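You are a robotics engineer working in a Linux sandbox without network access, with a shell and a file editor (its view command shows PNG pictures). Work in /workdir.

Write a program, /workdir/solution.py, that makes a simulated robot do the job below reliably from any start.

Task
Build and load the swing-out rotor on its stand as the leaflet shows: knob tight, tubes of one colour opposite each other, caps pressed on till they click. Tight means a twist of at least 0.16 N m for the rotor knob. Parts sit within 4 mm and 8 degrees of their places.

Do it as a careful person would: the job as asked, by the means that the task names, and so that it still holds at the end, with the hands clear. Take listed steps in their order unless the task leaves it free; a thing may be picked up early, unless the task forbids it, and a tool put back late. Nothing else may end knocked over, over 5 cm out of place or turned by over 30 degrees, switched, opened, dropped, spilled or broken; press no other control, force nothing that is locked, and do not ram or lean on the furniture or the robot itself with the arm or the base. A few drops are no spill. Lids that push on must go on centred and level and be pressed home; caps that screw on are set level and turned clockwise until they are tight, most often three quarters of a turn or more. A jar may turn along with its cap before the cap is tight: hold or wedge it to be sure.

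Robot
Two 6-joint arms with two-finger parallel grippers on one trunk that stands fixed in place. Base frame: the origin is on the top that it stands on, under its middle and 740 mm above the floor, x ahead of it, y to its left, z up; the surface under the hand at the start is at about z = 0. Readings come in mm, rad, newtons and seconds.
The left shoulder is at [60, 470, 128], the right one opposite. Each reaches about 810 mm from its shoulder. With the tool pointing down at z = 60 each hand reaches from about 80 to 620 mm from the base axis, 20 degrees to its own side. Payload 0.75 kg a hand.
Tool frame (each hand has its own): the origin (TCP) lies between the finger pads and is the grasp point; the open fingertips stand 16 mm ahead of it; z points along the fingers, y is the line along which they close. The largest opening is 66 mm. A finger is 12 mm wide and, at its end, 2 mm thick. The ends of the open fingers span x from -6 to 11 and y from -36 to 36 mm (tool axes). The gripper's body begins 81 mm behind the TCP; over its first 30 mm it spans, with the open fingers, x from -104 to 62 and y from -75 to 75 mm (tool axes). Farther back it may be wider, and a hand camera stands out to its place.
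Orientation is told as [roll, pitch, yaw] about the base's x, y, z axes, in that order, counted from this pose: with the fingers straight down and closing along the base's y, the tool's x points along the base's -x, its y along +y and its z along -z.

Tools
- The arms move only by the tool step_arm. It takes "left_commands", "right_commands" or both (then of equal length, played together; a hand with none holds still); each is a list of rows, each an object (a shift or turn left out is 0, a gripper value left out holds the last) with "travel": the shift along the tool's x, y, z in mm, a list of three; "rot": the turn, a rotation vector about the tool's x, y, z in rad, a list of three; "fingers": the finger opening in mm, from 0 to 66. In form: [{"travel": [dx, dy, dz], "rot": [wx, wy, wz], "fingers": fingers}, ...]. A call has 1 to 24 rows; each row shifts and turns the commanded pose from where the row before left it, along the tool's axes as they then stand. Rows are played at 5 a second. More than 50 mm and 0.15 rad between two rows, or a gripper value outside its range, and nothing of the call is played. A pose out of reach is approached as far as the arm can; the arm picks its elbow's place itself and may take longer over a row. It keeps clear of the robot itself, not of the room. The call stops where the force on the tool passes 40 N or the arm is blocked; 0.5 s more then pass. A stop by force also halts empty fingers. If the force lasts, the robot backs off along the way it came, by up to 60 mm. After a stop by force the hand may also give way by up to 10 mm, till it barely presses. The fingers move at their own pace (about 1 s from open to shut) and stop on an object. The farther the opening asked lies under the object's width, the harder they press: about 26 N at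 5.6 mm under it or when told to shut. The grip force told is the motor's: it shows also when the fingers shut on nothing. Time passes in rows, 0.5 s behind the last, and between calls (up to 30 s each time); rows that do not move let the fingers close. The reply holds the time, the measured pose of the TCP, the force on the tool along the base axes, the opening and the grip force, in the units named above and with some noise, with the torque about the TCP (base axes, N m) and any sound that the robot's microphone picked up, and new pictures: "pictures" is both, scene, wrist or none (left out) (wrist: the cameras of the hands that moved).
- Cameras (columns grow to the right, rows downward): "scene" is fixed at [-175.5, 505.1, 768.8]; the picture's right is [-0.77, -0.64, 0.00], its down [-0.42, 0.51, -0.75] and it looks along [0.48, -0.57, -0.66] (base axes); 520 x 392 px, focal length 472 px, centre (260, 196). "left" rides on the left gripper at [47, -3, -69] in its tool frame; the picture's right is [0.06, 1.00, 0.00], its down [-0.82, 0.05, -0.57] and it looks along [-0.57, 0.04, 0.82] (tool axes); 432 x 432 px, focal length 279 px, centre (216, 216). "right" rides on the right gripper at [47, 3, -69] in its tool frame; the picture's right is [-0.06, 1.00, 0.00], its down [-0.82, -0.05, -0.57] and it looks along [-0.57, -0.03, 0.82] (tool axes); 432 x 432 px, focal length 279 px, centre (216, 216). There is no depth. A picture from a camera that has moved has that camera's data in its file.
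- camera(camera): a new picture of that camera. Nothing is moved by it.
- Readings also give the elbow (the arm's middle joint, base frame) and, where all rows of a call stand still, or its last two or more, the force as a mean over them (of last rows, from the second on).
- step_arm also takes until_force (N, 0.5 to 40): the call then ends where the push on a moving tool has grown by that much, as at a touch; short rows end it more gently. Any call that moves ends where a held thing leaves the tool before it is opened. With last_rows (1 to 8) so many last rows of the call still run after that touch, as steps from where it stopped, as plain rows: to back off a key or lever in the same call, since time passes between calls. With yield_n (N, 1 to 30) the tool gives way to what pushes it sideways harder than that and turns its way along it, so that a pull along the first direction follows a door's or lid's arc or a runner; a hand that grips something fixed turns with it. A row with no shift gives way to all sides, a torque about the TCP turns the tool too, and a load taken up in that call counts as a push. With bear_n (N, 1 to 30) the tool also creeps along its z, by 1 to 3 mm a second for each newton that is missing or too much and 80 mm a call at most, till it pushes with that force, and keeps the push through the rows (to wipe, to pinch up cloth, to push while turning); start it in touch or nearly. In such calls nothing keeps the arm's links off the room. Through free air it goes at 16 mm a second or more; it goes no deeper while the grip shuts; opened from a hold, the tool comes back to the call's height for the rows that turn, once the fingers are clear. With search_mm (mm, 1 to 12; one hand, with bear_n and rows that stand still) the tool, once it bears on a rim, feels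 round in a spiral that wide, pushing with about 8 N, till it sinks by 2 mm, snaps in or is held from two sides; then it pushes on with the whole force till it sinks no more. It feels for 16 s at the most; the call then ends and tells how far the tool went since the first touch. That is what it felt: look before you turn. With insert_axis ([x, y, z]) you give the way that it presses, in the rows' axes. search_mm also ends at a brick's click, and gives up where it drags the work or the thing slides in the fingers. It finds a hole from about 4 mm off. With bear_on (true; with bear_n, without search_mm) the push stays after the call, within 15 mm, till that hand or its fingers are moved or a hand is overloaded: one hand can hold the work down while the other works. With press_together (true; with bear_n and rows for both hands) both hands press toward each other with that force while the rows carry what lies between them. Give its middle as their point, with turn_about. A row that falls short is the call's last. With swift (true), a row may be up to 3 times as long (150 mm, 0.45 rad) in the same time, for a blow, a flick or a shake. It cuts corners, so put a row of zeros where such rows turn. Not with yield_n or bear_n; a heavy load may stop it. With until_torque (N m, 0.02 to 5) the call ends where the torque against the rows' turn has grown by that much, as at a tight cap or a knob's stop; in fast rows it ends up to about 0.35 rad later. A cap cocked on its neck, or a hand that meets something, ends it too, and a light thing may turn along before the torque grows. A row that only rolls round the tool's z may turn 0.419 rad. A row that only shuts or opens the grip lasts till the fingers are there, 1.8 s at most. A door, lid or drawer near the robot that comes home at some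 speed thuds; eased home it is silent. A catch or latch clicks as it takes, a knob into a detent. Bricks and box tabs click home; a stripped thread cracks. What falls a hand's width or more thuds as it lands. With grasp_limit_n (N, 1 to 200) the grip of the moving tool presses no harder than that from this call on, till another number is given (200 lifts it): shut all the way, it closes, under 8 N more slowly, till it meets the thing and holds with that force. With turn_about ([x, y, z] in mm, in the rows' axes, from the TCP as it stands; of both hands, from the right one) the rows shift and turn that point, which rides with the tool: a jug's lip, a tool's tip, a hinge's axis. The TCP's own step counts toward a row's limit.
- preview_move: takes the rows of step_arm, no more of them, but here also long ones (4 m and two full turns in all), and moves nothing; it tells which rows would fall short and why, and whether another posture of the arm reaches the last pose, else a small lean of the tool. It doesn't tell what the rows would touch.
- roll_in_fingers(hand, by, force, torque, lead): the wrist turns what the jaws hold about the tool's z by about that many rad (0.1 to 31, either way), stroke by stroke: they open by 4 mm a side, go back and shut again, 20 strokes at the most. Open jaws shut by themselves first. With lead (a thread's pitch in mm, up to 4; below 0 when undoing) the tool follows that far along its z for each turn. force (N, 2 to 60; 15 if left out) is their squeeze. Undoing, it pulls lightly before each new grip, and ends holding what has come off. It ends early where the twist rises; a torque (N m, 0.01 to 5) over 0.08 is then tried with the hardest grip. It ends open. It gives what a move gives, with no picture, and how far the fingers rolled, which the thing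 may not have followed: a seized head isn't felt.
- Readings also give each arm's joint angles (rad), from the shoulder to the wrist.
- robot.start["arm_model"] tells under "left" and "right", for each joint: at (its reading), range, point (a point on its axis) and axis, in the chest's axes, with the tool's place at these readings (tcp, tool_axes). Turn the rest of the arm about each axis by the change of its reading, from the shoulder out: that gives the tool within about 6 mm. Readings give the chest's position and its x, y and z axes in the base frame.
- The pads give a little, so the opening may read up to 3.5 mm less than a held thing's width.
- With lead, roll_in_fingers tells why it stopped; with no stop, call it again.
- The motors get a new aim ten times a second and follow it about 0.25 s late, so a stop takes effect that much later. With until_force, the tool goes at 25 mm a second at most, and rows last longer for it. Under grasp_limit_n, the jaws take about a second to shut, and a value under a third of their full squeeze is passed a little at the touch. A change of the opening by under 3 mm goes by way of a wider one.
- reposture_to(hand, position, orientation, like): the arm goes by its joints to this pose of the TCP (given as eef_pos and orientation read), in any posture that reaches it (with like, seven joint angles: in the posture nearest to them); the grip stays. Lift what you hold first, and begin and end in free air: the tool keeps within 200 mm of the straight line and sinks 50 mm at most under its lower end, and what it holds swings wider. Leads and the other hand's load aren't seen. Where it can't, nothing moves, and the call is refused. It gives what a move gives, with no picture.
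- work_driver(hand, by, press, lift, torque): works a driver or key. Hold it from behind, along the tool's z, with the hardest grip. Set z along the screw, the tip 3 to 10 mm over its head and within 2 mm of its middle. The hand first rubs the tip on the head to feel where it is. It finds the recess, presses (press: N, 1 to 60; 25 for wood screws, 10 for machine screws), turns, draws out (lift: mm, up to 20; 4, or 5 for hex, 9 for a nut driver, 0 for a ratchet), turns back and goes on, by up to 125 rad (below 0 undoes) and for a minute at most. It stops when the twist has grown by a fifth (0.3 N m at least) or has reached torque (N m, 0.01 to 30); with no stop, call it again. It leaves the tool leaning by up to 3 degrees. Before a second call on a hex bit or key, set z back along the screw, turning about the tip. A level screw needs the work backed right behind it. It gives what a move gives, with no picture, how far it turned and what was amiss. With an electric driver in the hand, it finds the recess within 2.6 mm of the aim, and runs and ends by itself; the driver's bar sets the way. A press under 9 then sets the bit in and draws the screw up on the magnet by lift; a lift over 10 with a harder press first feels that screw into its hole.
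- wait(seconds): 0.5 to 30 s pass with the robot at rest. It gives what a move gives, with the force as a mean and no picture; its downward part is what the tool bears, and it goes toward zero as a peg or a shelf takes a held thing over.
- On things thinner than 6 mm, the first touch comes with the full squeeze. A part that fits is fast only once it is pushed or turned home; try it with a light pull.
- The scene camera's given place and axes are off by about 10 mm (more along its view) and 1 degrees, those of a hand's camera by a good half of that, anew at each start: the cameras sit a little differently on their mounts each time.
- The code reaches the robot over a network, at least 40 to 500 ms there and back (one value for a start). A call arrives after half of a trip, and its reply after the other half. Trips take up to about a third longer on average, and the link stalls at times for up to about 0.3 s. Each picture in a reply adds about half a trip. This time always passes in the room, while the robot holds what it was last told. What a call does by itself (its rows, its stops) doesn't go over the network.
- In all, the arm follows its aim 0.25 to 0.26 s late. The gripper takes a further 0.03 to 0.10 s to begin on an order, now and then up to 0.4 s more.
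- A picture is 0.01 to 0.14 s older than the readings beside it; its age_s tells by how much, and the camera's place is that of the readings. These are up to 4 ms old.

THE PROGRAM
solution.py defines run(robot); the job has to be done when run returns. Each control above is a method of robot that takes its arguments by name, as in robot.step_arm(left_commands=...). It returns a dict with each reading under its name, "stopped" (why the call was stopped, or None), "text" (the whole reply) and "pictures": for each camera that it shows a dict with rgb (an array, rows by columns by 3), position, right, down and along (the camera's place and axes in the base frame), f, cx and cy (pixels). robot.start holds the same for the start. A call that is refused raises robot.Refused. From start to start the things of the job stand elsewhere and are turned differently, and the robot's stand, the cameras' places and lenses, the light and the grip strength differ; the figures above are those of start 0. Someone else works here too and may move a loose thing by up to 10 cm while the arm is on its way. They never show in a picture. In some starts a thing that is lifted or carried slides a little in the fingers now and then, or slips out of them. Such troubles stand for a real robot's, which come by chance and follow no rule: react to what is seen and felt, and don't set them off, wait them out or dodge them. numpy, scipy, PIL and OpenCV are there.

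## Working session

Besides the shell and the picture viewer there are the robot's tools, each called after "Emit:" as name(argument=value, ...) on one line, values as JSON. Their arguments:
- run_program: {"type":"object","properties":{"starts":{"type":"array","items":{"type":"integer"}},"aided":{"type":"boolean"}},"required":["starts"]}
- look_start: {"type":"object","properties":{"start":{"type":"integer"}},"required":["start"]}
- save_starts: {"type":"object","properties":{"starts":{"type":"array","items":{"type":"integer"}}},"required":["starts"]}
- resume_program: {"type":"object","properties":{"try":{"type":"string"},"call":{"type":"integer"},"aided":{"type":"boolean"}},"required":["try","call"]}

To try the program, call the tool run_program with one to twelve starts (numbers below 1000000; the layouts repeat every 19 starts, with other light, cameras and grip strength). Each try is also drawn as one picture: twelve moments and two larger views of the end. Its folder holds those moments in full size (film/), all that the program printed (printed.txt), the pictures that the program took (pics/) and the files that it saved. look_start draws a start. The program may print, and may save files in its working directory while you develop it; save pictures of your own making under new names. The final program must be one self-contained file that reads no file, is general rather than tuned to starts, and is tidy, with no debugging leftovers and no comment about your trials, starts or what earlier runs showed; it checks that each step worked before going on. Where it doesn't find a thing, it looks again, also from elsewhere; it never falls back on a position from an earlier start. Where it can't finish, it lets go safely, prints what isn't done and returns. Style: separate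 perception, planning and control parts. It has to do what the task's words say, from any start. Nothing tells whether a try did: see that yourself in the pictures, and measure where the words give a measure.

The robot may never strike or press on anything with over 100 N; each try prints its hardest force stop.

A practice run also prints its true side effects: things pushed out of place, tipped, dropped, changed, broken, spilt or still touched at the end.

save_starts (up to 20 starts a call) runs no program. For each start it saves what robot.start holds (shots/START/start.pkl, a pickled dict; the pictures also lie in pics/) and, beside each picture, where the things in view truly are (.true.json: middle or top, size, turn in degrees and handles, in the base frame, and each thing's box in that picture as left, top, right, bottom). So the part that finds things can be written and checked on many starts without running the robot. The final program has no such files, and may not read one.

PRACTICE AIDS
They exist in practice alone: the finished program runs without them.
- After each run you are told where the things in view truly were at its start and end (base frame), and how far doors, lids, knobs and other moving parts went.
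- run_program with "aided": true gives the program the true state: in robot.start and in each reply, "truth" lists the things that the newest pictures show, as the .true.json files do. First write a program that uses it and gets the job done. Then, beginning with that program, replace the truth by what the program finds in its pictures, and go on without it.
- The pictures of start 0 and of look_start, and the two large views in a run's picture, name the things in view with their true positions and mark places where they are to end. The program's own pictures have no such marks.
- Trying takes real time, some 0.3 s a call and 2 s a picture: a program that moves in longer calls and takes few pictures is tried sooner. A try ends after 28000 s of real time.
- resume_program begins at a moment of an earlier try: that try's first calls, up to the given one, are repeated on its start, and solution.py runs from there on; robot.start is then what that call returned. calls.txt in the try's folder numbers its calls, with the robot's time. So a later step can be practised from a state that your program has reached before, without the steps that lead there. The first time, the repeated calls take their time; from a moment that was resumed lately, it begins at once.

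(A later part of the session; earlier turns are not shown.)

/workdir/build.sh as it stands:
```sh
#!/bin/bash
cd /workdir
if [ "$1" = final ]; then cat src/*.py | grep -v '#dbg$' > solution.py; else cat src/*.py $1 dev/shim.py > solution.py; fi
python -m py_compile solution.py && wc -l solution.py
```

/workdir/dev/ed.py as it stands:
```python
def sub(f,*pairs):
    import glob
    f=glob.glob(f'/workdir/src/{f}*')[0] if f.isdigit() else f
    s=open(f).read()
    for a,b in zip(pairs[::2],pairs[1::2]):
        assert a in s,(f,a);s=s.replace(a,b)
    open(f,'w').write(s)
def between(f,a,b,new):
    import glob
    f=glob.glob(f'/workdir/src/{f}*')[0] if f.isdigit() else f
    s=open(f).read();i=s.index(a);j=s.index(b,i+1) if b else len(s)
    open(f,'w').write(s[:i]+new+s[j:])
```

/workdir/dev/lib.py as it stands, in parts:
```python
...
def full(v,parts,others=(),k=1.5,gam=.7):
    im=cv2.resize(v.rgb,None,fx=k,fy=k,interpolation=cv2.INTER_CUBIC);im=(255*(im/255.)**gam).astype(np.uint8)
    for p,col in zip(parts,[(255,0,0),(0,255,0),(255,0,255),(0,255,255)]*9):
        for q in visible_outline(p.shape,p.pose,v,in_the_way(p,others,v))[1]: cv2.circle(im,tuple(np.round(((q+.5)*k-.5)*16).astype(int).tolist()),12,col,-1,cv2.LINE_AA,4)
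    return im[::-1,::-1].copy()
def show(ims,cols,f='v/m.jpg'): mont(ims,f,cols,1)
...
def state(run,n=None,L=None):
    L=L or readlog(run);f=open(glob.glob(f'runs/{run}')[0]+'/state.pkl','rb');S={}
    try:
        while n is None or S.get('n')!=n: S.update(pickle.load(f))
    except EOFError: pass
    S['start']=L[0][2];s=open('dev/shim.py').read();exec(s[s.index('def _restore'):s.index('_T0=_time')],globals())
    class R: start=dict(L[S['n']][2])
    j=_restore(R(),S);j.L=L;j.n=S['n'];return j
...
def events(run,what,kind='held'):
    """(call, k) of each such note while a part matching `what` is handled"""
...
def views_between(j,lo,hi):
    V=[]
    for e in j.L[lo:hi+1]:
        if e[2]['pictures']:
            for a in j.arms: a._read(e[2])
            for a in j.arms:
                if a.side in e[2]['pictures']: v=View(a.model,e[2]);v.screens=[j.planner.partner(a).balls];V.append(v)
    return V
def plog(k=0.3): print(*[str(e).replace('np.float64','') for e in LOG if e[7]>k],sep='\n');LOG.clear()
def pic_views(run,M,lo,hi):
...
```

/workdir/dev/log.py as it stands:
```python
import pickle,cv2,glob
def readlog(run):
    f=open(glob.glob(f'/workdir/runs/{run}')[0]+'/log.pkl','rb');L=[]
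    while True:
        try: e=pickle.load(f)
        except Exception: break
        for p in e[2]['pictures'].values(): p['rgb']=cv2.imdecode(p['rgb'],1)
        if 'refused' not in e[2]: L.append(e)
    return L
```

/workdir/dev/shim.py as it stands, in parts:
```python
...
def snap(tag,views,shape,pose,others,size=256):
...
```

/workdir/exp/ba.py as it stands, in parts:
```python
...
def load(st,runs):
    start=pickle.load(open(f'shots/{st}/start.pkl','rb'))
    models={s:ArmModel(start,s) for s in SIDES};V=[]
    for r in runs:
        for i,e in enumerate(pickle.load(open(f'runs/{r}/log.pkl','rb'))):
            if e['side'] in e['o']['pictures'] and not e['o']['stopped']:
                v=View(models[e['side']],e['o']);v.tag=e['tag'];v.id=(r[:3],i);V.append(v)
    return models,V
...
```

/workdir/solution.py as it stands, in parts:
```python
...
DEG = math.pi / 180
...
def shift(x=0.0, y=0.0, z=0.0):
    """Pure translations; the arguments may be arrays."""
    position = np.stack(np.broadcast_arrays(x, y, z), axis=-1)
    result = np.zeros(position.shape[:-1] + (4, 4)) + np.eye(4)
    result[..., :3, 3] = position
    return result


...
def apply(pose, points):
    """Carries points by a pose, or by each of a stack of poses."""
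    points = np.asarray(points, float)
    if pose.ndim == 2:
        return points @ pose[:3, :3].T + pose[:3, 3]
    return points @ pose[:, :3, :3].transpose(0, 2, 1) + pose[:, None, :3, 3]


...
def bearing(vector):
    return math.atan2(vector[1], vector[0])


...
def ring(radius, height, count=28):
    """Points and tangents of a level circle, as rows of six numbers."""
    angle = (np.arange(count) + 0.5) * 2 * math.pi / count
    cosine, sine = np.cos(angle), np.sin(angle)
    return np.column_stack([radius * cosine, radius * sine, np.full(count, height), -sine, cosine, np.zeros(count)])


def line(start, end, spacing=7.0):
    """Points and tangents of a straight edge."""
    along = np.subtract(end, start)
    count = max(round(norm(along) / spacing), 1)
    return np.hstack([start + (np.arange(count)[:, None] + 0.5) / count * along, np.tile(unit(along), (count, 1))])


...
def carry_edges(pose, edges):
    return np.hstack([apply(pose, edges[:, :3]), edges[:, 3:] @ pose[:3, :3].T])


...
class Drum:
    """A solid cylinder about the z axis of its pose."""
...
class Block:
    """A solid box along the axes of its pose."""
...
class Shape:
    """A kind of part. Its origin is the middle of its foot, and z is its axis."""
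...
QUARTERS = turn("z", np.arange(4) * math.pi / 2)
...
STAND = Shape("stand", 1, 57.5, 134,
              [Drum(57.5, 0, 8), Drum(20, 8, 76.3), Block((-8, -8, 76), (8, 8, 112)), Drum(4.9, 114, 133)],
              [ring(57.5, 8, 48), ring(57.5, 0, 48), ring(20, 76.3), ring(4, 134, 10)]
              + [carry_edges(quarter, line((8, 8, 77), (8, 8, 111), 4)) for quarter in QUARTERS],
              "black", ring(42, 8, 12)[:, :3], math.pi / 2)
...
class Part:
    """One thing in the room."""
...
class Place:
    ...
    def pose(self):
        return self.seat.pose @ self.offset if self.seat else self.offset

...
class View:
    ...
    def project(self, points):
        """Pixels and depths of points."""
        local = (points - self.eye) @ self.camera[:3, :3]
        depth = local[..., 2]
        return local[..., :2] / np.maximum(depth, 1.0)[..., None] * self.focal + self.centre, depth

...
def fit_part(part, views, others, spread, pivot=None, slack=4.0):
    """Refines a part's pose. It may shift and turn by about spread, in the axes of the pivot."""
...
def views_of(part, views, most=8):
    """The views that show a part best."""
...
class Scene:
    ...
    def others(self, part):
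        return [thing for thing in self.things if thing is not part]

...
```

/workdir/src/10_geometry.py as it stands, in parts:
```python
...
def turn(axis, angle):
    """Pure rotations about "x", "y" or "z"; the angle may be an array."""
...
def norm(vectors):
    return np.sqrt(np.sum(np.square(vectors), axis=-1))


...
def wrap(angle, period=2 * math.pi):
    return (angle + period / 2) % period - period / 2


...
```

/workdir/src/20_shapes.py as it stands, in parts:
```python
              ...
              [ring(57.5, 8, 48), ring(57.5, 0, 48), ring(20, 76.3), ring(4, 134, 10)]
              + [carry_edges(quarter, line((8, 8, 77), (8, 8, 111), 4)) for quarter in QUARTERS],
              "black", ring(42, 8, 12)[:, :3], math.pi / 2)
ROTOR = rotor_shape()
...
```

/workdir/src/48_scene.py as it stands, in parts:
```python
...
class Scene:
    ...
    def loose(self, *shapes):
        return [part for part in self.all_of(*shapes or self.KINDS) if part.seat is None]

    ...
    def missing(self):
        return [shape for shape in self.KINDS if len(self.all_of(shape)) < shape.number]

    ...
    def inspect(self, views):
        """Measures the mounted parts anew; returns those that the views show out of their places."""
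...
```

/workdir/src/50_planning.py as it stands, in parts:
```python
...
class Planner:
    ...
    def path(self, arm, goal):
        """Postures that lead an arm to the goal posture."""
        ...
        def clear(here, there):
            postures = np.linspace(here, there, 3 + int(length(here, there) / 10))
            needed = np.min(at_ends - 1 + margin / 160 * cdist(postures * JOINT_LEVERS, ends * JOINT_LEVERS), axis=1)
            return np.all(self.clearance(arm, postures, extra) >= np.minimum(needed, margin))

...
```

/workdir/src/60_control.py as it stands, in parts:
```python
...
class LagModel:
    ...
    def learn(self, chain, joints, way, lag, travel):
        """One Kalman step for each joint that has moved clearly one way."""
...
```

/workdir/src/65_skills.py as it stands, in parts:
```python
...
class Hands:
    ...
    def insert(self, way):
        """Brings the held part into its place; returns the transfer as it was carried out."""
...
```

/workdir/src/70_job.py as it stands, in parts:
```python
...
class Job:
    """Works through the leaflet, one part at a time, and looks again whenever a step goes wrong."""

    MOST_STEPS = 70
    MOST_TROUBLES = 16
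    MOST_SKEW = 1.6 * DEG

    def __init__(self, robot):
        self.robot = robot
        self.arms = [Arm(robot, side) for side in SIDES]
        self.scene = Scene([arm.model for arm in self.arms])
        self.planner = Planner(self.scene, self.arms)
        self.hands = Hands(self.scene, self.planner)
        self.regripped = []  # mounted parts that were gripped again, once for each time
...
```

View /workdir/v/m.jpg

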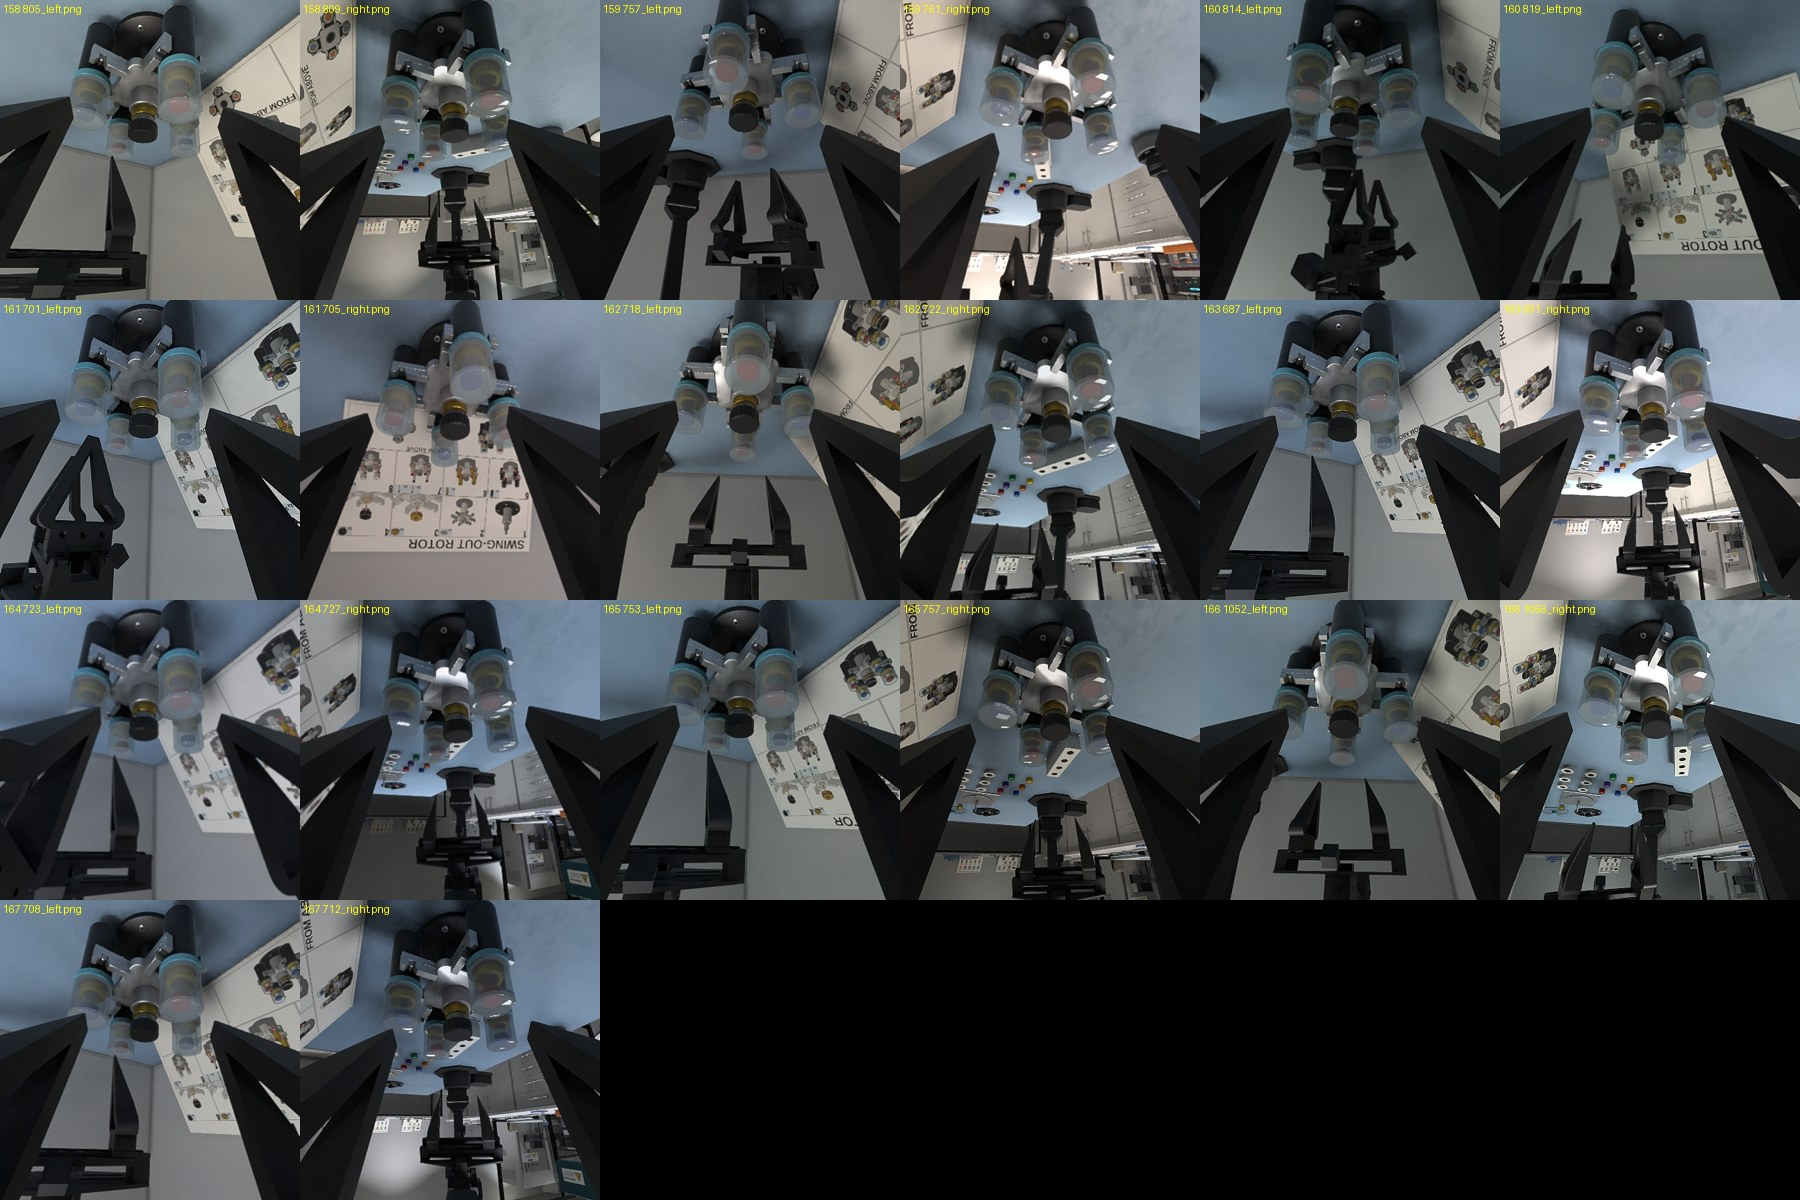

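```bash
cd /workdir && cat > dev/screws.py <<'E'
exec(open('/workdir/dev/lib.py').read())
ims=[]
for run in sys.argv[1:]:
    L=readlog(run);n=events(run,'', 'STOCK')[0][0];j=state(run,n,L);st=j.scene.stand
    V=views_between(j,1,n)
    g=np.arange(-60,60,.25);X,Y=np.meshgrid(g,g)
    for z in (8,9,10):
        P=apply(st.pose,np.c_[X.ravel(),Y.ravel(),np.full(X.size,z)]);A=[]
        for v in V:
            uv,d=v.project(P)
            if d.min()<50 or uv.min()<0 or uv.max()>431: continue
            A.append(cv2.remap(v.rgb,uv[:,0].reshape(X.shape).astype('f'),uv[:,1].reshape(X.shape).astype('f'),cv2.INTER_LINEAR))
        ims.append((255*(np.median(A,0)/255)**.6).astype(np.uint8));print(run,len(A))
show(ims,3)
E
OMP_NUM_THREADS=1 python3 dev/screws.py 031_start142 031_start145; sed -n 1160,1182p solution.py; grep -n "^def fit_part" -A48 solution.py; grep -n "^def edge_offsets" -A25 solution.py
```

```text
031_start142 16
031_start142 16
031_start142 16
031_start145 15
031_start145 15
031_start145 15

def fit_with_spin(part, views, others, level):
    """Fits a part that is not held, and searches for its spin or lean where that shows only faintly."""
    shape, fit = part.shape, fit_resting(part, views, others, level=level)
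    racks = [thing for thing in others if thing.shape is RACK and thing.distance(part.foot) < 5]
    if shape in TUBES and part.posture == "upright" and racks:
        rival = fit_leaning(Part(shape, fit.pose), racks[0], views, others, level)
        return rival if rival.support > fit.support + 0.06 else fit
    if shape not in (BUCKET, STAND) or fit.support < FAINT:
        return fit
    spins = fit.pose @ turn("z", wrap(np.arange(60) / 60, 1) * shape.period)
    if shape is BUCKET:
        merits = [pin_evidence(Part(shape, pose), views, others) + 2 * pose[:, 0] @ fit.pose[:, 0] for pose in spins]
        spun = spins[np.argmax(merits)]
    else:
        spun = best_variant(part, spins, views, others)
    return fit_resting(Part(shape, spun), views, others, 1.5, level)


def bore_evidence(part, views, others):
    """How much the views speak for a dark bore in an adapter's top; below 0 they show a plain face."""
    points = apply(part.pose, np.vstack([ring(radius, part.shape.height, 8) for radius in (3, 12.5)])[:, :3])
    total = 0.0
797:def fit_part(part, views, others, spread, pivot=None, slack=4.0):
798-    """Refines a part's pose. It may shift and turn by about spread, in the axes of the pivot."""
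799-    pivot = part.pose if pivot is None else pivot
800-    carried = inverse(pivot) @ part.pose
801-    screens = [in_the_way(part, others, view) for view in views]
802-    firmness = np.diag(1 / np.maximum(spread, 1e-5) ** 2)
803-    motion, pose = np.zeros(6), part.pose
804-    for share, repeats in ((1, 8 if slack > 5.5 else 2), (0.7, 1), (0.5, 1), (0.3, 1), (0.15, 1), (0, 2)):
805-        for _ in range(repeats):
806-            matrix, gradient = firmness.copy(), -firmness @ motion
807-            matches = [match_outline(part.shape, pose, view, own, share * slack) for view, own in zip(views, screens)]
808-            for match in matches:
809-                slopes = nudge_slopes(match.slopes @ pivot[:3, :3], apply(inverse(pivot), match.points) - motion[:3])
810-                matrix += slopes.T @ slopes
811-                gradient += slopes.T @ match.offsets
812-            step = np.linalg.solve(matrix, gradient)
813-            motion += step
814-            pose = pivot @ nudge(np.eye(4), motion) @ carried
815-            if norm(step[:3]) + part.size * norm(step[3:]) < 0.3:
816-                break
817-    evidence = sum(len(match.points) for match in matches)
818-    return Fit(pose, sum(match.hits for match in matches) / max(evidence, 1), evidence)
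819-
820-
821-def colour_votes(part, marks, colour, views, others):
822-    """For each sighting of each mark on a part, whether it has the colour."""
823-    marks, votes = apply(part.pose, marks), []
824-    for view in views:
825-        pixels, depth = view.project(marks)
826-        seen = view.shows(pixels) & (depth > 20)
827-        for screen in in_the_way(part, others, view):
828-            seen &= ~screen.hides(marks, view.eye)
829-        votes += list(view.has_colour(pixels[seen], colour))
830-    return votes
831-
832-
833-def colour_agreement(part, views, others):
834-    """The share of a part's visible marks that have its colour."""
835-    return np.mean(colour_votes(part, part.shape.colour_points, part.shape.colour, views, others) or 0.5)
836-
837-
838-def views_of(part, views, most=8):
839-    """The views that show a part best."""
840-    showing = []
841-    for view in views:
842-        pixels, depth = view.project(apply(part.pose, part.shape.skin))
843-        share = np.mean(view.shows(pixels) & (depth > 20))
844-        if share > 0.3:
845-            showing.append((norm(part.middle - view.eye) / share**1.5, view))
767:def edge_offsets(view, pixels, normals, reach, boldness=0.0):
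768-    """How far along each normal the likeliest edge lies, and how clear it is (0 to 1)."""
769-    steps = np.arange(-math.ceil(reach) - 1.5, math.ceil(reach) + 1.6, 0.5)
770-    across = pixels[:, None] + steps[:, None] * normals[:, None]
771-    profile = sum(cv2.remap(view.smooth, np.float32(across + aside * normals[:, None, ::-1] * [1, -1]), None,
772-                            cv2.INTER_CUBIC, borderMode=cv2.BORDER_REPLICATE) for aside in (-1.5, 0, 1.5)) / 3
773-    slope = norm(profile[:, 2:] - profile[:, :-2])
774-    before, here, after = slope[:, :-2], slope[:, 1:-1], slope[:, 2:]
775-    offsets = steps[2:-2] + 0.25 * (after - before) / np.maximum(2 * here - before - after, 1e-6)
776-    noise = view.grain * (1 + 3 * boldness)
777-    clarity = np.where((here > before) & (here >= after), 1 / (1 + (noise / (here + 1e-6)) ** 2), 0)
778-    best = np.argmax(clarity * here ** (0.25 + 0.35 * boldness) * np.exp(-(steps[2:-2] / reach) ** 2), axis=1)
779-    rows = np.arange(len(pixels))
780-    return np.clip(offsets[rows, best], -reach, reach), clarity[rows, best]
781-
782-
783-def match_outline(shape, pose, view, screens, slack):
784-    """Pairs the outline of a part, which may be off by slack mm, with the edges in one view."""
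785-    points, pixels, normals = visible_outline(shape, pose, view, screens)
786-    if len(points) == 0:
787-        return Match(points, points, np.zeros(0), 0.0)
788-    scale = view.focal / np.median(norm(points - view.eye))
789-    reach = max(slack * scale, 1.5 + 0.5 * scale)
790-    boldness = np.clip((slack - 4) / 2, 0, 1)  # a rough guess goes by the strong edges rather than the near ones
791-    offsets, clarity = edge_offsets(view, pixels, normals, reach, boldness)
792-    weight = np.sqrt(clarity) / (1 + (offsets / ((0.35 + 0.55 * boldness) * reach)) ** 2) / (0.8 + 0.4 * scale)
```

View /workdir/v/m.jpg

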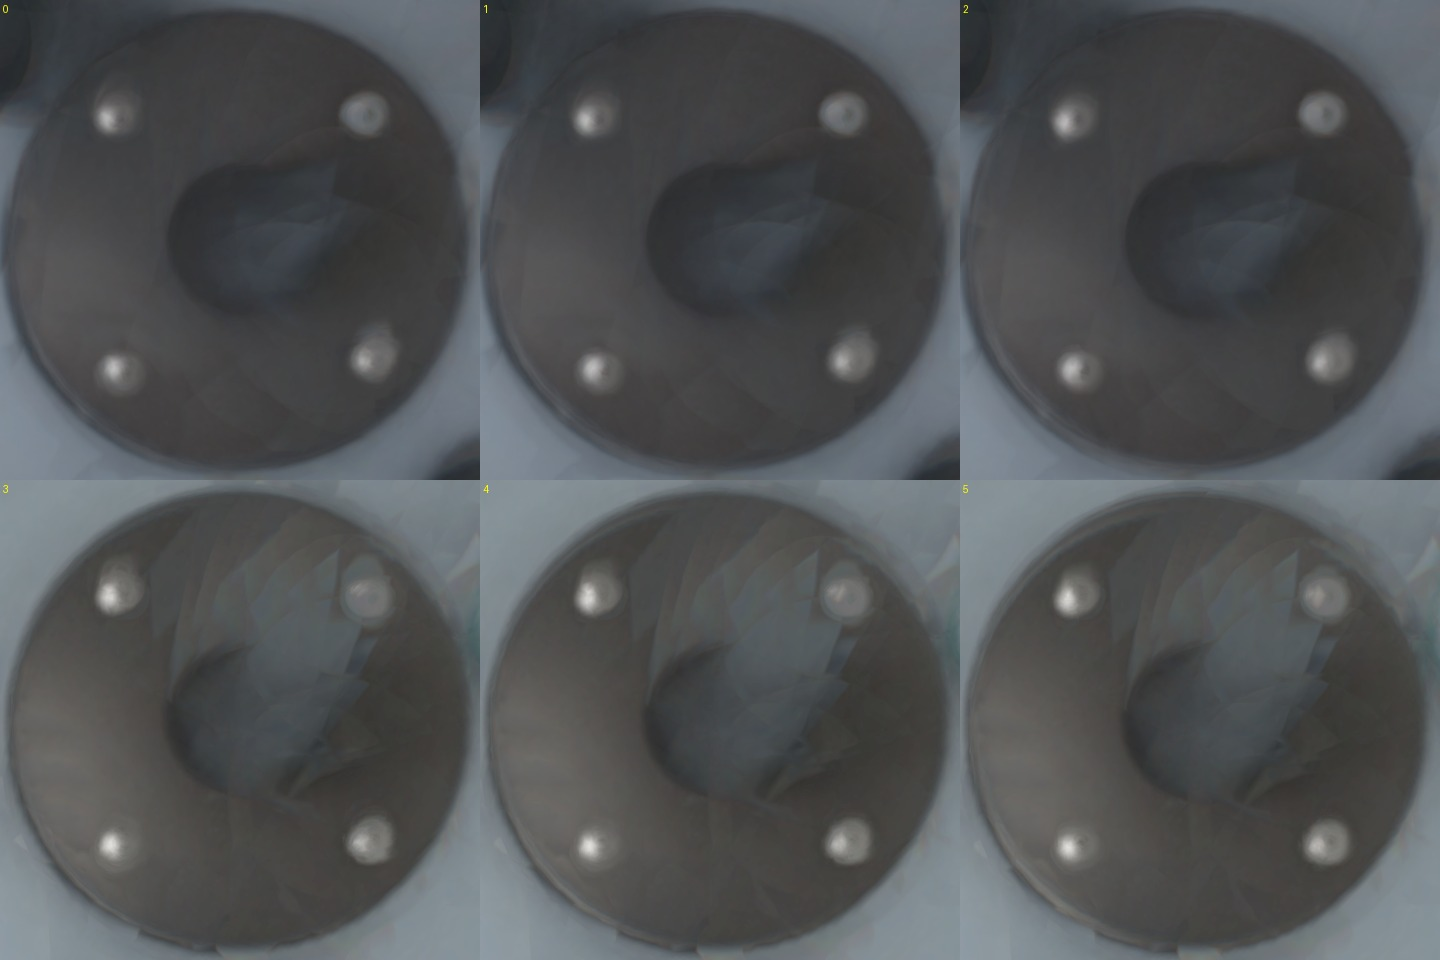

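```bash
cd /workdir && grep -n "^def ring" -A8 solution.py; grep -n "^def carry_edges" -A6 solution.py; grep -n "^def fit_resting" -A22 solution.py; cat > dev/screws2.py <<'E'
exec(open('/workdir/dev/lib.py').read())
w=lambda a:(a+45)%90-45
def mk(r,z,a,n=10):
    return Shape("stand", 1, 57.5, 134,
              [Drum(57.5, 0, 8), Drum(20, 8, 76.3), Block((-8, -8, 76), (8, 8, 112)), Drum(4.9, 114, 133)],
              [ring(57.5, 8, 48), ring(57.5, 0, 48), ring(20, 76.3), ring(4, 134, 10)]
              + [carry_edges(quarter, line((8, 8, 77), (8, 8, 111), 4)) for quarter in QUARTERS]
              + [carry_edges(quarter @ shift(a, a), ring(r, z, n)) for quarter in QUARTERS],
              "black", ring(42, 8, 12)[:, :3], math.pi / 2)
C=[(5,10,31.3),(5,9,31.3),(4.5,10,31.3),(5.5,9,31.3),(5,10,31.8),(5,10,30.8),(5,11,31.3)]
SS=[STAND]+[mk(*c) for c in C];Y=[];U=[]
for d in sorted(sum([glob.glob('runs/'+p) for p in sys.argv[1:]],[])):
    run=d[5:];L=readlog(run);n=events(run,'', 'STOCK')[0][0];j=state(run,n,L);st=j.scene.stand
    V=views_of(st,views_between(j,1,n),16);o=j.scene.others(st)
    F=[fit_part(Part(s,st.pose),V,o,[1,1,.3,0,0,.05],None,2.) for s in SS]
    Y.append([w(bearing(f.pose[:,0])/DEG) for f in F]);U.append([f.support for f in F]);print(run,np.array(Y[-1]))
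print('mean',np.mean(Y,0),'sd',np.std(Y,0),'support',np.mean(U,0).round(3).tolist())
E
(OMP_NUM_THREADS=1 python3 dev/screws2.py '030*' > /tmp/a.txt &  OMP_NUM_THREADS=1 python3 dev/screws2.py '031*' > /tmp/b.txt; wait); cat /tmp/a.txt /tmp/b.txt
```

```text
205:def ring(radius, height, count=28):
206-    """Points and tangents of a level circle, as rows of six numbers."""
207-    angle = (np.arange(count) + 0.5) * 2 * math.pi / count
208-    cosine, sine = np.cos(angle), np.sin(angle)
209-    return np.column_stack([radius * cosine, radius * sine, np.full(count, height), -sine, cosine, np.zeros(count)])
210-
211-
212-def line(start, end, spacing=7.0):
213-    """Points and tangents of a straight edge."""
224:def carry_edges(pose, edges):
225-    return np.hstack([apply(pose, edges[:, :3]), edges[:, 3:] @ pose[:3, :3].T])
226-
227-
228-def crossing(start, along, low, high):
229-    """Where rays enter and leave a slab, as shares of their length."""
230-    along = np.where(np.abs(along) < 1e-9, 1e-9, along)
1132:def fit_resting(part, views, others, slack=6.0, level=0.5):
1133-    """Fits a part that is not held; level is the doubt about the table's height."""
1134-    lying = part.posture == "lying"
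1135-    wobble = 0.04 if part.shape in TUBES else 0.02 if lying else 0
1136-    spread = [10, 10, level, wobble, wobble, 0.2 if lying or part.shape.period else 0]
1137-    if part.perched:
1138-        spread = [4, 4, 3, 0.07, 0.07, 0.1]
1139-    return fit_part(part, views, others, spread, shift(*part.middle), slack)
1140-
1141-
1142-def pin_evidence(part, views, others):
1143-    """How much the views speak for a bucket's pins being where its pose puts them."""
1144-    total = 0.0
1145-    for view in views:
1146-        points, pixels, normals = visible_outline(BUCKET, part.pose, view, in_the_way(part, others, view))
1147-        on_pins = norm(apply(inverse(part.pose), points)[:, :2]) > 20
1148-        if on_pins.any():
1149-            total += np.sum(edge_offsets(view, pixels[on_pins], normals[on_pins], 1.0, boldness=1.0)[1] - 0.35)
1150-    return total
1151-
1152-
1153-def fit_leaning(tube, rack, views, others, level):
1154-    """Fits a tube whose lid has been found, and which leans in the nearest hole of the rack."""
030_start121 [-0.32 -0.13 -0.19 -0.23 -0.36 -0.09 -0.36 -0.24]
030_start125 [ 0.1   0.35  0.18  0.62 -0.13  0.45  0.1   0.44]
030_start127 [0.47 0.28 0.45 0.02 0.25 0.35 0.2  0.35]
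030_start131 [0.51 0.45 0.89 0.19 1.03 0.39 0.56 0.17]
030_start132 [-0.08  0.01  0.11 -0.09  0.19  0.14 -0.08 -0.01]
030_start133 [0.8  0.66 0.93 0.34 1.09 0.65 0.66 0.45]
030_start134 [ 0.18  0.1   0.06  0.04  0.1   0.28 -0.06  0.09]
030_start135 [0.53 0.38 0.8  0.46 0.45 0.62 0.46 0.38]
030_start136 [-0.14 -0.25  0.18 -0.15 -0.29 -0.14 -0.19 -0.42]
030_start137 [-0.76 -0.56 -0.27 -0.04 -0.86 -0.17 -0.46 -0.79]
mean [0.13 0.13 0.31 0.12 0.15 0.25 0.08 0.04] sd [0.45 0.35 0.41 0.26 0.58 0.29 0.36 0.39] support [0.819, 0.779, 0.769, 0.798, 0.759, 0.774, 0.78, 0.788]
031_start138 [0.19 0.63 0.55 0.41 0.47 0.43 0.53 0.62]
031_start139 [-0.1   0.01  0.16  0.04 -0.15  0.2  -0.09 -0.03]
031_start140 [ 0.15 -0.12  0.   -0.06 -0.32  0.08 -0.3  -0.17]
031_start141 [0.68 0.64 0.62 0.42 0.84 0.53 0.53 0.91]
031_start142 [1.09 0.62 1.31 0.32 1.71 0.88 0.62 0.09]
031_start143 [0.37 0.33 0.24 0.43 0.17 0.39 0.23 0.3 ]
031_start144 [0.48 0.85 0.7  0.79 0.83 0.84 0.7  0.78]
031_start145 [1.19 1.16 1.37 1.04 1.16 1.23 1.17 0.92]
031_start146 [0.67 0.57 0.6  0.12 1.13 0.38 0.59 0.45]
031_start147 [0.22 0.32 0.32 0.1  0.33 0.26 0.28 0.22]
mean [0.49 0.5  0.59 0.36 0.62 0.52 0.43 0.41] sd [0.4  0.36 0.43 0.32 0.6  0.34 0.39 0.37] support [0.81, 0.772, 0.761, 0.789, 0.751, 0.767, 0.773, 0.782]
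```

```bash
cd /workdir && python3 - <<'E'
s=open('dev/screws2.py').read()
s=s.replace("C=[(5,10,31.3),(5,9,31.3),(4.5,10,31.3),(5.5,9,31.3),(5,10,31.8),(5,10,30.8),(5,11,31.3)]","C=[(4.5,10,31.3),(4,10,31.3),(4.5,11,31.3),(4,11,31.3),(4.5,12,31.3),(4,12,31.3),(4.5,13,31.3),(4.3,11,31.1),(4.3,12,31.1)]")
s=s.replace("    Y.append([w(bearing(f.pose[:,0])/DEG) for f in F])","""    T=np.array([t['centre'] for e in L[:n] for t in e[2].get('truth') or []],float);E=np.array([p.middle for p in j.scene.loose() if norm(p.middle-st.middle)<330]);D=norm(E[:,None]-T[None]);ok=D.min(1)<14
    a=E[ok,0]+1j*E[ok,1];t=T[D.argmin(1)][ok];b=t[:,0]+1j*t[:,1];g=np.angle(((a-a.mean())*(b-b.mean()).conj()).sum())/DEG;print('gauge %.2f'%g,end=' ')
    Y.append([w(bearing(f.pose[:,0])/DEG)-g for f in [st]+F])""")
open('dev/screws2.py','w').write(s)
E
(OMP_NUM_THREADS=1 python3 dev/screws2.py '030*' > /tmp/a.txt &  OMP_NUM_THREADS=1 python3 dev/screws2.py '031*' > /tmp/b.txt; wait); cat /tmp/a.txt /tmp/b.txt
```

```text
gauge -0.18 030_start121 [-0.08 -0.14 -0.06 -0.01 -0.04 -0.06 -0.05 -0.05 -0.07 -0.05 -0.04]
gauge 0.74 030_start125 [-0.64 -0.64 -0.12 -0.23 -0.01 -0.16 -0.07 -0.1  -0.21 -0.04 -0.04]
gauge -0.02 030_start127 [ 0.24  0.49  0.04 -0.03 -0.01 -0.02  0.05 -0.02  0.22 -0.    0.01]
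gauge -0.05 030_start131 [ 0.5   0.57  0.25  0.13  0.05  0.01 -0.02 -0.03 -0.01 -0.01 -0.04]
gauge -0.13 030_start132 [ 0.28  0.06  0.05 -0.09  0.03  0.01  0.09  0.07  0.17 -0.01  0.04]
gauge -0.10 030_start133 [1.06 0.9  0.44 0.48 0.12 0.21 0.07 0.2  0.19 0.07 0.05]
gauge 0.17 030_start134 [ 0.01  0.01 -0.12 -0.08 -0.1  -0.02 -0.03  0.01  0.02 -0.13 -0.08]
gauge 0.01 030_start135 [0.32 0.52 0.44 0.26 0.13 0.03 0.04 0.02 0.05 0.08 0.02]
gauge -0.47 030_start136 [0.44 0.33 0.32 0.16 0.04 0.06 0.01 0.05 0.11 0.06 0.03]
gauge -0.10 030_start137 [-0.19 -0.66  0.06  0.12  0.03  0.05 -0.    0.04 -0.08  0.06 -0.  ]
mean [ 0.19  0.14  0.13  0.07  0.02  0.01  0.01  0.02  0.04  0.   -0.  ] sd [0.43 0.49 0.21 0.19 0.06 0.09 0.05 0.08 0.13 0.06 0.04] support [0.819, 0.798, 0.805, 0.813, 0.817, 0.817, 0.82, 0.807, 0.822, 0.826]
gauge -0.01 031_start138 [0.44 0.19 0.41 0.19 0.24 0.08 0.13 0.03 0.12 0.14 0.06]
gauge -0.10 031_start139 [-0.15 -0.    0.14 -0.09  0.02 -0.09 -0.07 -0.11 -0.16 -0.   -0.08]
gauge -0.20 031_start140 [0.11 0.35 0.15 0.18 0.13 0.12 0.13 0.1  0.2  0.12 0.12]
gauge 0.17 031_start141 [0.34 0.5  0.25 0.22 0.16 0.13 0.1  0.08 0.07 0.1  0.04]
gauge -0.25 031_start142 [1.6  1.34 0.57 0.25 0.28 0.23 0.16 0.31 0.05 0.19 0.13]
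gauge 0.23 031_start143 [ 0.15  0.15  0.2   0.24  0.1   0.01 -0.   -0.02  0.01  0.01 -0.01]
gauge 0.74 031_start144 [-0.13 -0.26  0.05 -0.17  0.07 -0.05  0.05  0.    0.07  0.02  0.03]
gauge 0.76 031_start145 [0.22 0.43 0.27 0.09 0.14 0.12 0.09 0.1  0.11 0.13 0.08]
gauge -0.01 031_start146 [ 0.59  0.68  0.13  0.04  0.04 -0.03 -0.   -0.02  0.01  0.   -0.03]
gauge -0.09 031_start147 [0.42 0.31 0.19 0.2  0.07 0.08 0.04 0.1  0.07 0.07 0.02]
mean [0.36 0.37 0.24 0.12 0.13 0.06 0.06 0.06 0.06 0.08 0.04] sd [0.47 0.41 0.14 0.14 0.08 0.09 0.07 0.1  0.09 0.06 0.06] support [0.81, 0.789, 0.794, 0.805, 0.807, 0.808, 0.81, 0.799, 0.812, 0.817]
```

```bash
cd /workdir && python3 - <<'E'
import sys;sys.path.insert(0,'dev')
from ed import *
sub('20','''              + [carry_edges(quarter, line((8, 8, 77), (8, 8, 111), 4)) for quarter in QUARTERS],
''','''              + [carry_edges(quarter, line((8, 8, 77), (8, 8, 111), 4)) for quarter in QUARTERS]
              + [carry_edges(quarter @ shift(31.1, 31.1), ring(4.3, 12, 10)) for quarter in QUARTERS],  # screw heads
''')
E
diff -r src bak/src_032; grep -h "SKEW" runs/03[01]*/printed.txt | cut -c1-60 | paste - - -
cat > dev/standcheck.py <<'E'
exec(open('/workdir/dev/lib.py').read())
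note=lambda *a:None
w=lambda a:(a+45)%90-45
for d in sorted(sum([glob.glob('runs/'+p) for p in sys.argv[1:]],[])):
    run=d[5:];L=readlog(run);n=pickle.load(open(d+'/state.pkl','rb'))['n']
    class R: start=L[0][2]
    j=Job(R());j.L=L;V=views_between(j,1,n);t0=time.time()
    j.scene.learn(V);st=j.scene.stand
    T=np.array([t['centre'] for e in L[:n] for t in e[2].get('truth') or []],float);E=np.array([p.middle for p in j.scene.loose() if norm(p.middle-st.middle)<330]);D=norm(E[:,None]-T[None]);ok=D.min(1)<14
    a=E[ok,0]+1j*E[ok,1];t=T[D.argmin(1)][ok];b=t[:,0]+1j*t[:,1];g=np.angle(((a-a.mean())*(b-b.mean()).conj()).sum())/DEG
    k=state(run,None,L);m=events(run,'','SKEW')[-1][0];V2=views_between(k,m-7,m)
    k.scene.stand.pose=k.scene.stand.pose@turn('z',wrap(bearing(st.pose[:,0])-bearing(k.scene.stand.pose[:,0]),STAND.period));k.scene.inspect(V2)
    print(run,len(V),'yaw err %.2f, after inspection %.2f'%(w(bearing(st.pose[:,0])/DEG)-g,w(bearing(k.scene.stand.pose[:,0])/DEG)-g),'first',[e[5:8] for e in LOG if e[0]=='stand'][:2].__repr__().replace('np.float64',''),'missing',[s.name for s in j.scene.missing()],round(time.time()-t0),flush=True);LOG.clear()
E
(OMP_NUM_THREADS=1 python3 dev/standcheck.py '030*' > /tmp/a.txt 2>&1 &  OMP_NUM_THREADS=1 python3 dev/standcheck.py '031*' > /tmp/b.txt 2>&1; wait); cat /tmp/a.txt /tmp/b.txt
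```

```text
diff -r src/20_shapes.py bak/src_032/20_shapes.py
184,185c184
<               + [carry_edges(quarter, line((8, 8, 77), (8, 8, 111), 4)) for quarter in QUARTERS]
<               + [carry_edges(quarter @ shift(31.1, 31.1), ring(4.3, 12, 10)) for quarter in QUARTERS],  # screw heads
---
>               + [carry_edges(quarter, line((8, 8, 77), (8, 8, 111), 4)) for quarter in QUARTERS],
[884 1745s] SKEW (1.2 -1.1 1.0 -0.1)	[667 1445s] SKEW (0.3 -0.0 0.8 0.6)	[654 1449s] SKEW (1.0 -0.8 0.9 1.0)
[624 1311s] SKEW (1.2 0.1 1.3 0.7)	[826 1749s] SKEW (1.2 0.9 0.1 0.6)	[862 1761s] SKEW (0.3 0.1 -0.5 0.2)
[686 1472s] SKEW (1.1 0.7 0.2 -0.2)	[775 1534s] SKEW (0.4 -0.0 -0.8 -0.3)	[1269 2316s] SKEW (0.3 1.0 -0.1 0.9)
[671 1467s] SKEW (-2.6 -3.0 -0.9 -0.7)	[693 1501s] SKEW (-0.4 -2.3 -0.2 -0.2)	[715 1537s] SKEW (-0.4 -0.8 -0.3 -0.0)
[659 1865s] SKEW (0.9 -0.0 0.2 -0.6)	[710 1944s] SKEW (-0.3 -0.0 0.6 0.8)	[1070 2487s] SKEW (-0.6 0.1 0.6 -0.4)
[674 1931s] SKEW (0.5 -0.6 0.5 -0.5)	[681 2038s] SKEW (-0.8 -0.6 0.6 0.3)	[631 1805s] SKEW (1.0 -0.8 0.9 -0.3)
[680 1888s] SKEW (0.5 1.1 0.4 1.4)	[666 1825s] SKEW (-1.0 1.7 0.4 0.1)	[688 1890s] SKEW (-1.8 -0.0 -0.5 -0.8)
[710 1933s] SKEW (-0.5 0.4 -0.1 -0.1)	[726 1868s] SKEW (-0.5 0.7 -0.3 0.6)	[733 1869s] SKEW (-0.6 0.6 -0.2 0.7)
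Still running in the background as job /tmp/bash_jobs.1000/fdabf20ed680 (pid 14973).
```

```bash
cat /tmp/a.txt /tmp/b.txt
```

```text
030_start121 35 yaw err -0.01, after inspection 0.10 first [((0.25), (0.59), (0.8))] missing [] 82
030_start125 35 yaw err -0.05, after inspection -0.09 first [((0.33), (0.65), (0.81)), ((0.08), (0.17), (0.18))] missing [] 79
030_start127 35 yaw err -0.02, after inspection -0.06 first [((0.35), (0.66), (0.83))] missing [] 77
030_start131 35 yaw err -0.06, after inspection -0.04 first [((0.33), (0.69), (0.83)), ((0.08), (0.16), (0.16))] missing [] 85
030_start132 35 yaw err 0.07, after inspection -0.07 first [((0.33), (0.61), (0.78)), ((0.11), (0.2), (0.28))] missing [] 81
030_start133 35 yaw err 0.11, after inspection 0.05 first [((0.34), (0.59), (0.82)), ((0.09), (0.17), (0.18))] missing [] 83
030_start134 35 yaw err -0.05, after inspection 0.03 first [((0.31), (0.64), (0.86)), ((0.09), (0.22), (0.27))] missing [] 80
030_start135 35 yaw err -0.01, after inspection -0.15 first [((0.32), (0.65), (0.8)), ((0.08), (0.18), (0.19))] missing [] 83
030_start136 35 yaw err 0.04, after inspection -0.12 first [((0.31), (0.67), (0.81)), ((0.09), (0.18), (0.19))] missing [] 80
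030_start137 35 yaw err 0.03, after inspection -0.15 first [((0.34), (0.57), (0.84))] missing [] 84
031_start138 35 yaw err 0.04, after inspection -0.08 first [((0.31), (0.68), (0.83)), ((0.12), (0.2), (0.28))] missing [] 81
031_start139 35 yaw err -0.07, after inspection 0.12 first [((0.32), (0.65), (0.78)), ((0.09), (0.2), (0.22))] missing [] 82
031_start140 35 yaw err 0.07, after inspection -0.02 first [((0.27), (0.61), (0.79)), ((0.08), (0.19), (0.24))] missing [] 79
031_start141 35 yaw err 0.04, after inspection 0.06 first [((0.32), (0.62), (0.83)), ((0.1), (0.17), (0.3))] missing [] 81
031_start142 35 yaw err 0.08, after inspection 0.26 first [((0.29), (0.61), (0.75))] missing ['blue tube'] 110
031_start143 35 yaw err -0.04, after inspection -0.40 first [((0.32), (0.65), (0.8))] missing [] 79
031_start144 35 yaw err 0.07, after inspection -0.18 first [((0.36), (0.62), (0.75)), ((0.09), (0.15), (0.16))] missing [] 81
031_start145 35 yaw err 0.07, after inspection -0.01 first [((0.35), (0.63), (0.79)), ((0.09), (0.16), (0.17))] missing [] 86
031_start146 35 yaw err -0.05, after inspection -0.05 first [((0.37), (0.68), (0.83)), ((0.09), (0.14), (0.16))] missing [] 79
031_start147 35 yaw err 0.07, after inspection -0.13 first [((0.31), (0.61), (0.81)), ((0.11), (0.22), (0.33))] missing [] 75
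```

```bash
cd /workdir && grep -m2 "missing" runs/031_start142/printed.txt | cut -c1-120; sed -i 's/MOST_SKEW = 1.6 \* DEG/MOST_SKEW = 1.4 * DEG/' src/70_job.py && ./build.sh final && awk 'length>120' solution.py | wc -l; grep -c "dbg\|note(\|snap(" solution.py; diff bak/final_032.py solution.py; cp -r src bak/src_034; cp solution.py bak/final_034.py; df -h /workdir | tail -1
```

```text
[79 635s] missing ['blue tube'] [('adapter', 177, -355, 14, 91, (0.69), (0.66)), ('adapter', 177, -355, 14, 91, (0.69), 
2842 solution.py
0
0
384c384,385
<               + [carry_edges(quarter, line((8, 8, 77), (8, 8, 111), 4)) for quarter in QUARTERS],
---
>               + [carry_edges(quarter, line((8, 8, 77), (8, 8, 111), 4)) for quarter in QUARTERS]
>               + [carry_edges(quarter @ shift(31.1, 31.1), ring(4.3, 12, 10)) for quarter in QUARTERS],  # screw heads
2736c2737
<     MOST_SKEW = 1.6 * DEG
---
>     MOST_SKEW = 1.4 * DEG
/dev/vda        252G   21G   61G  26% /
```

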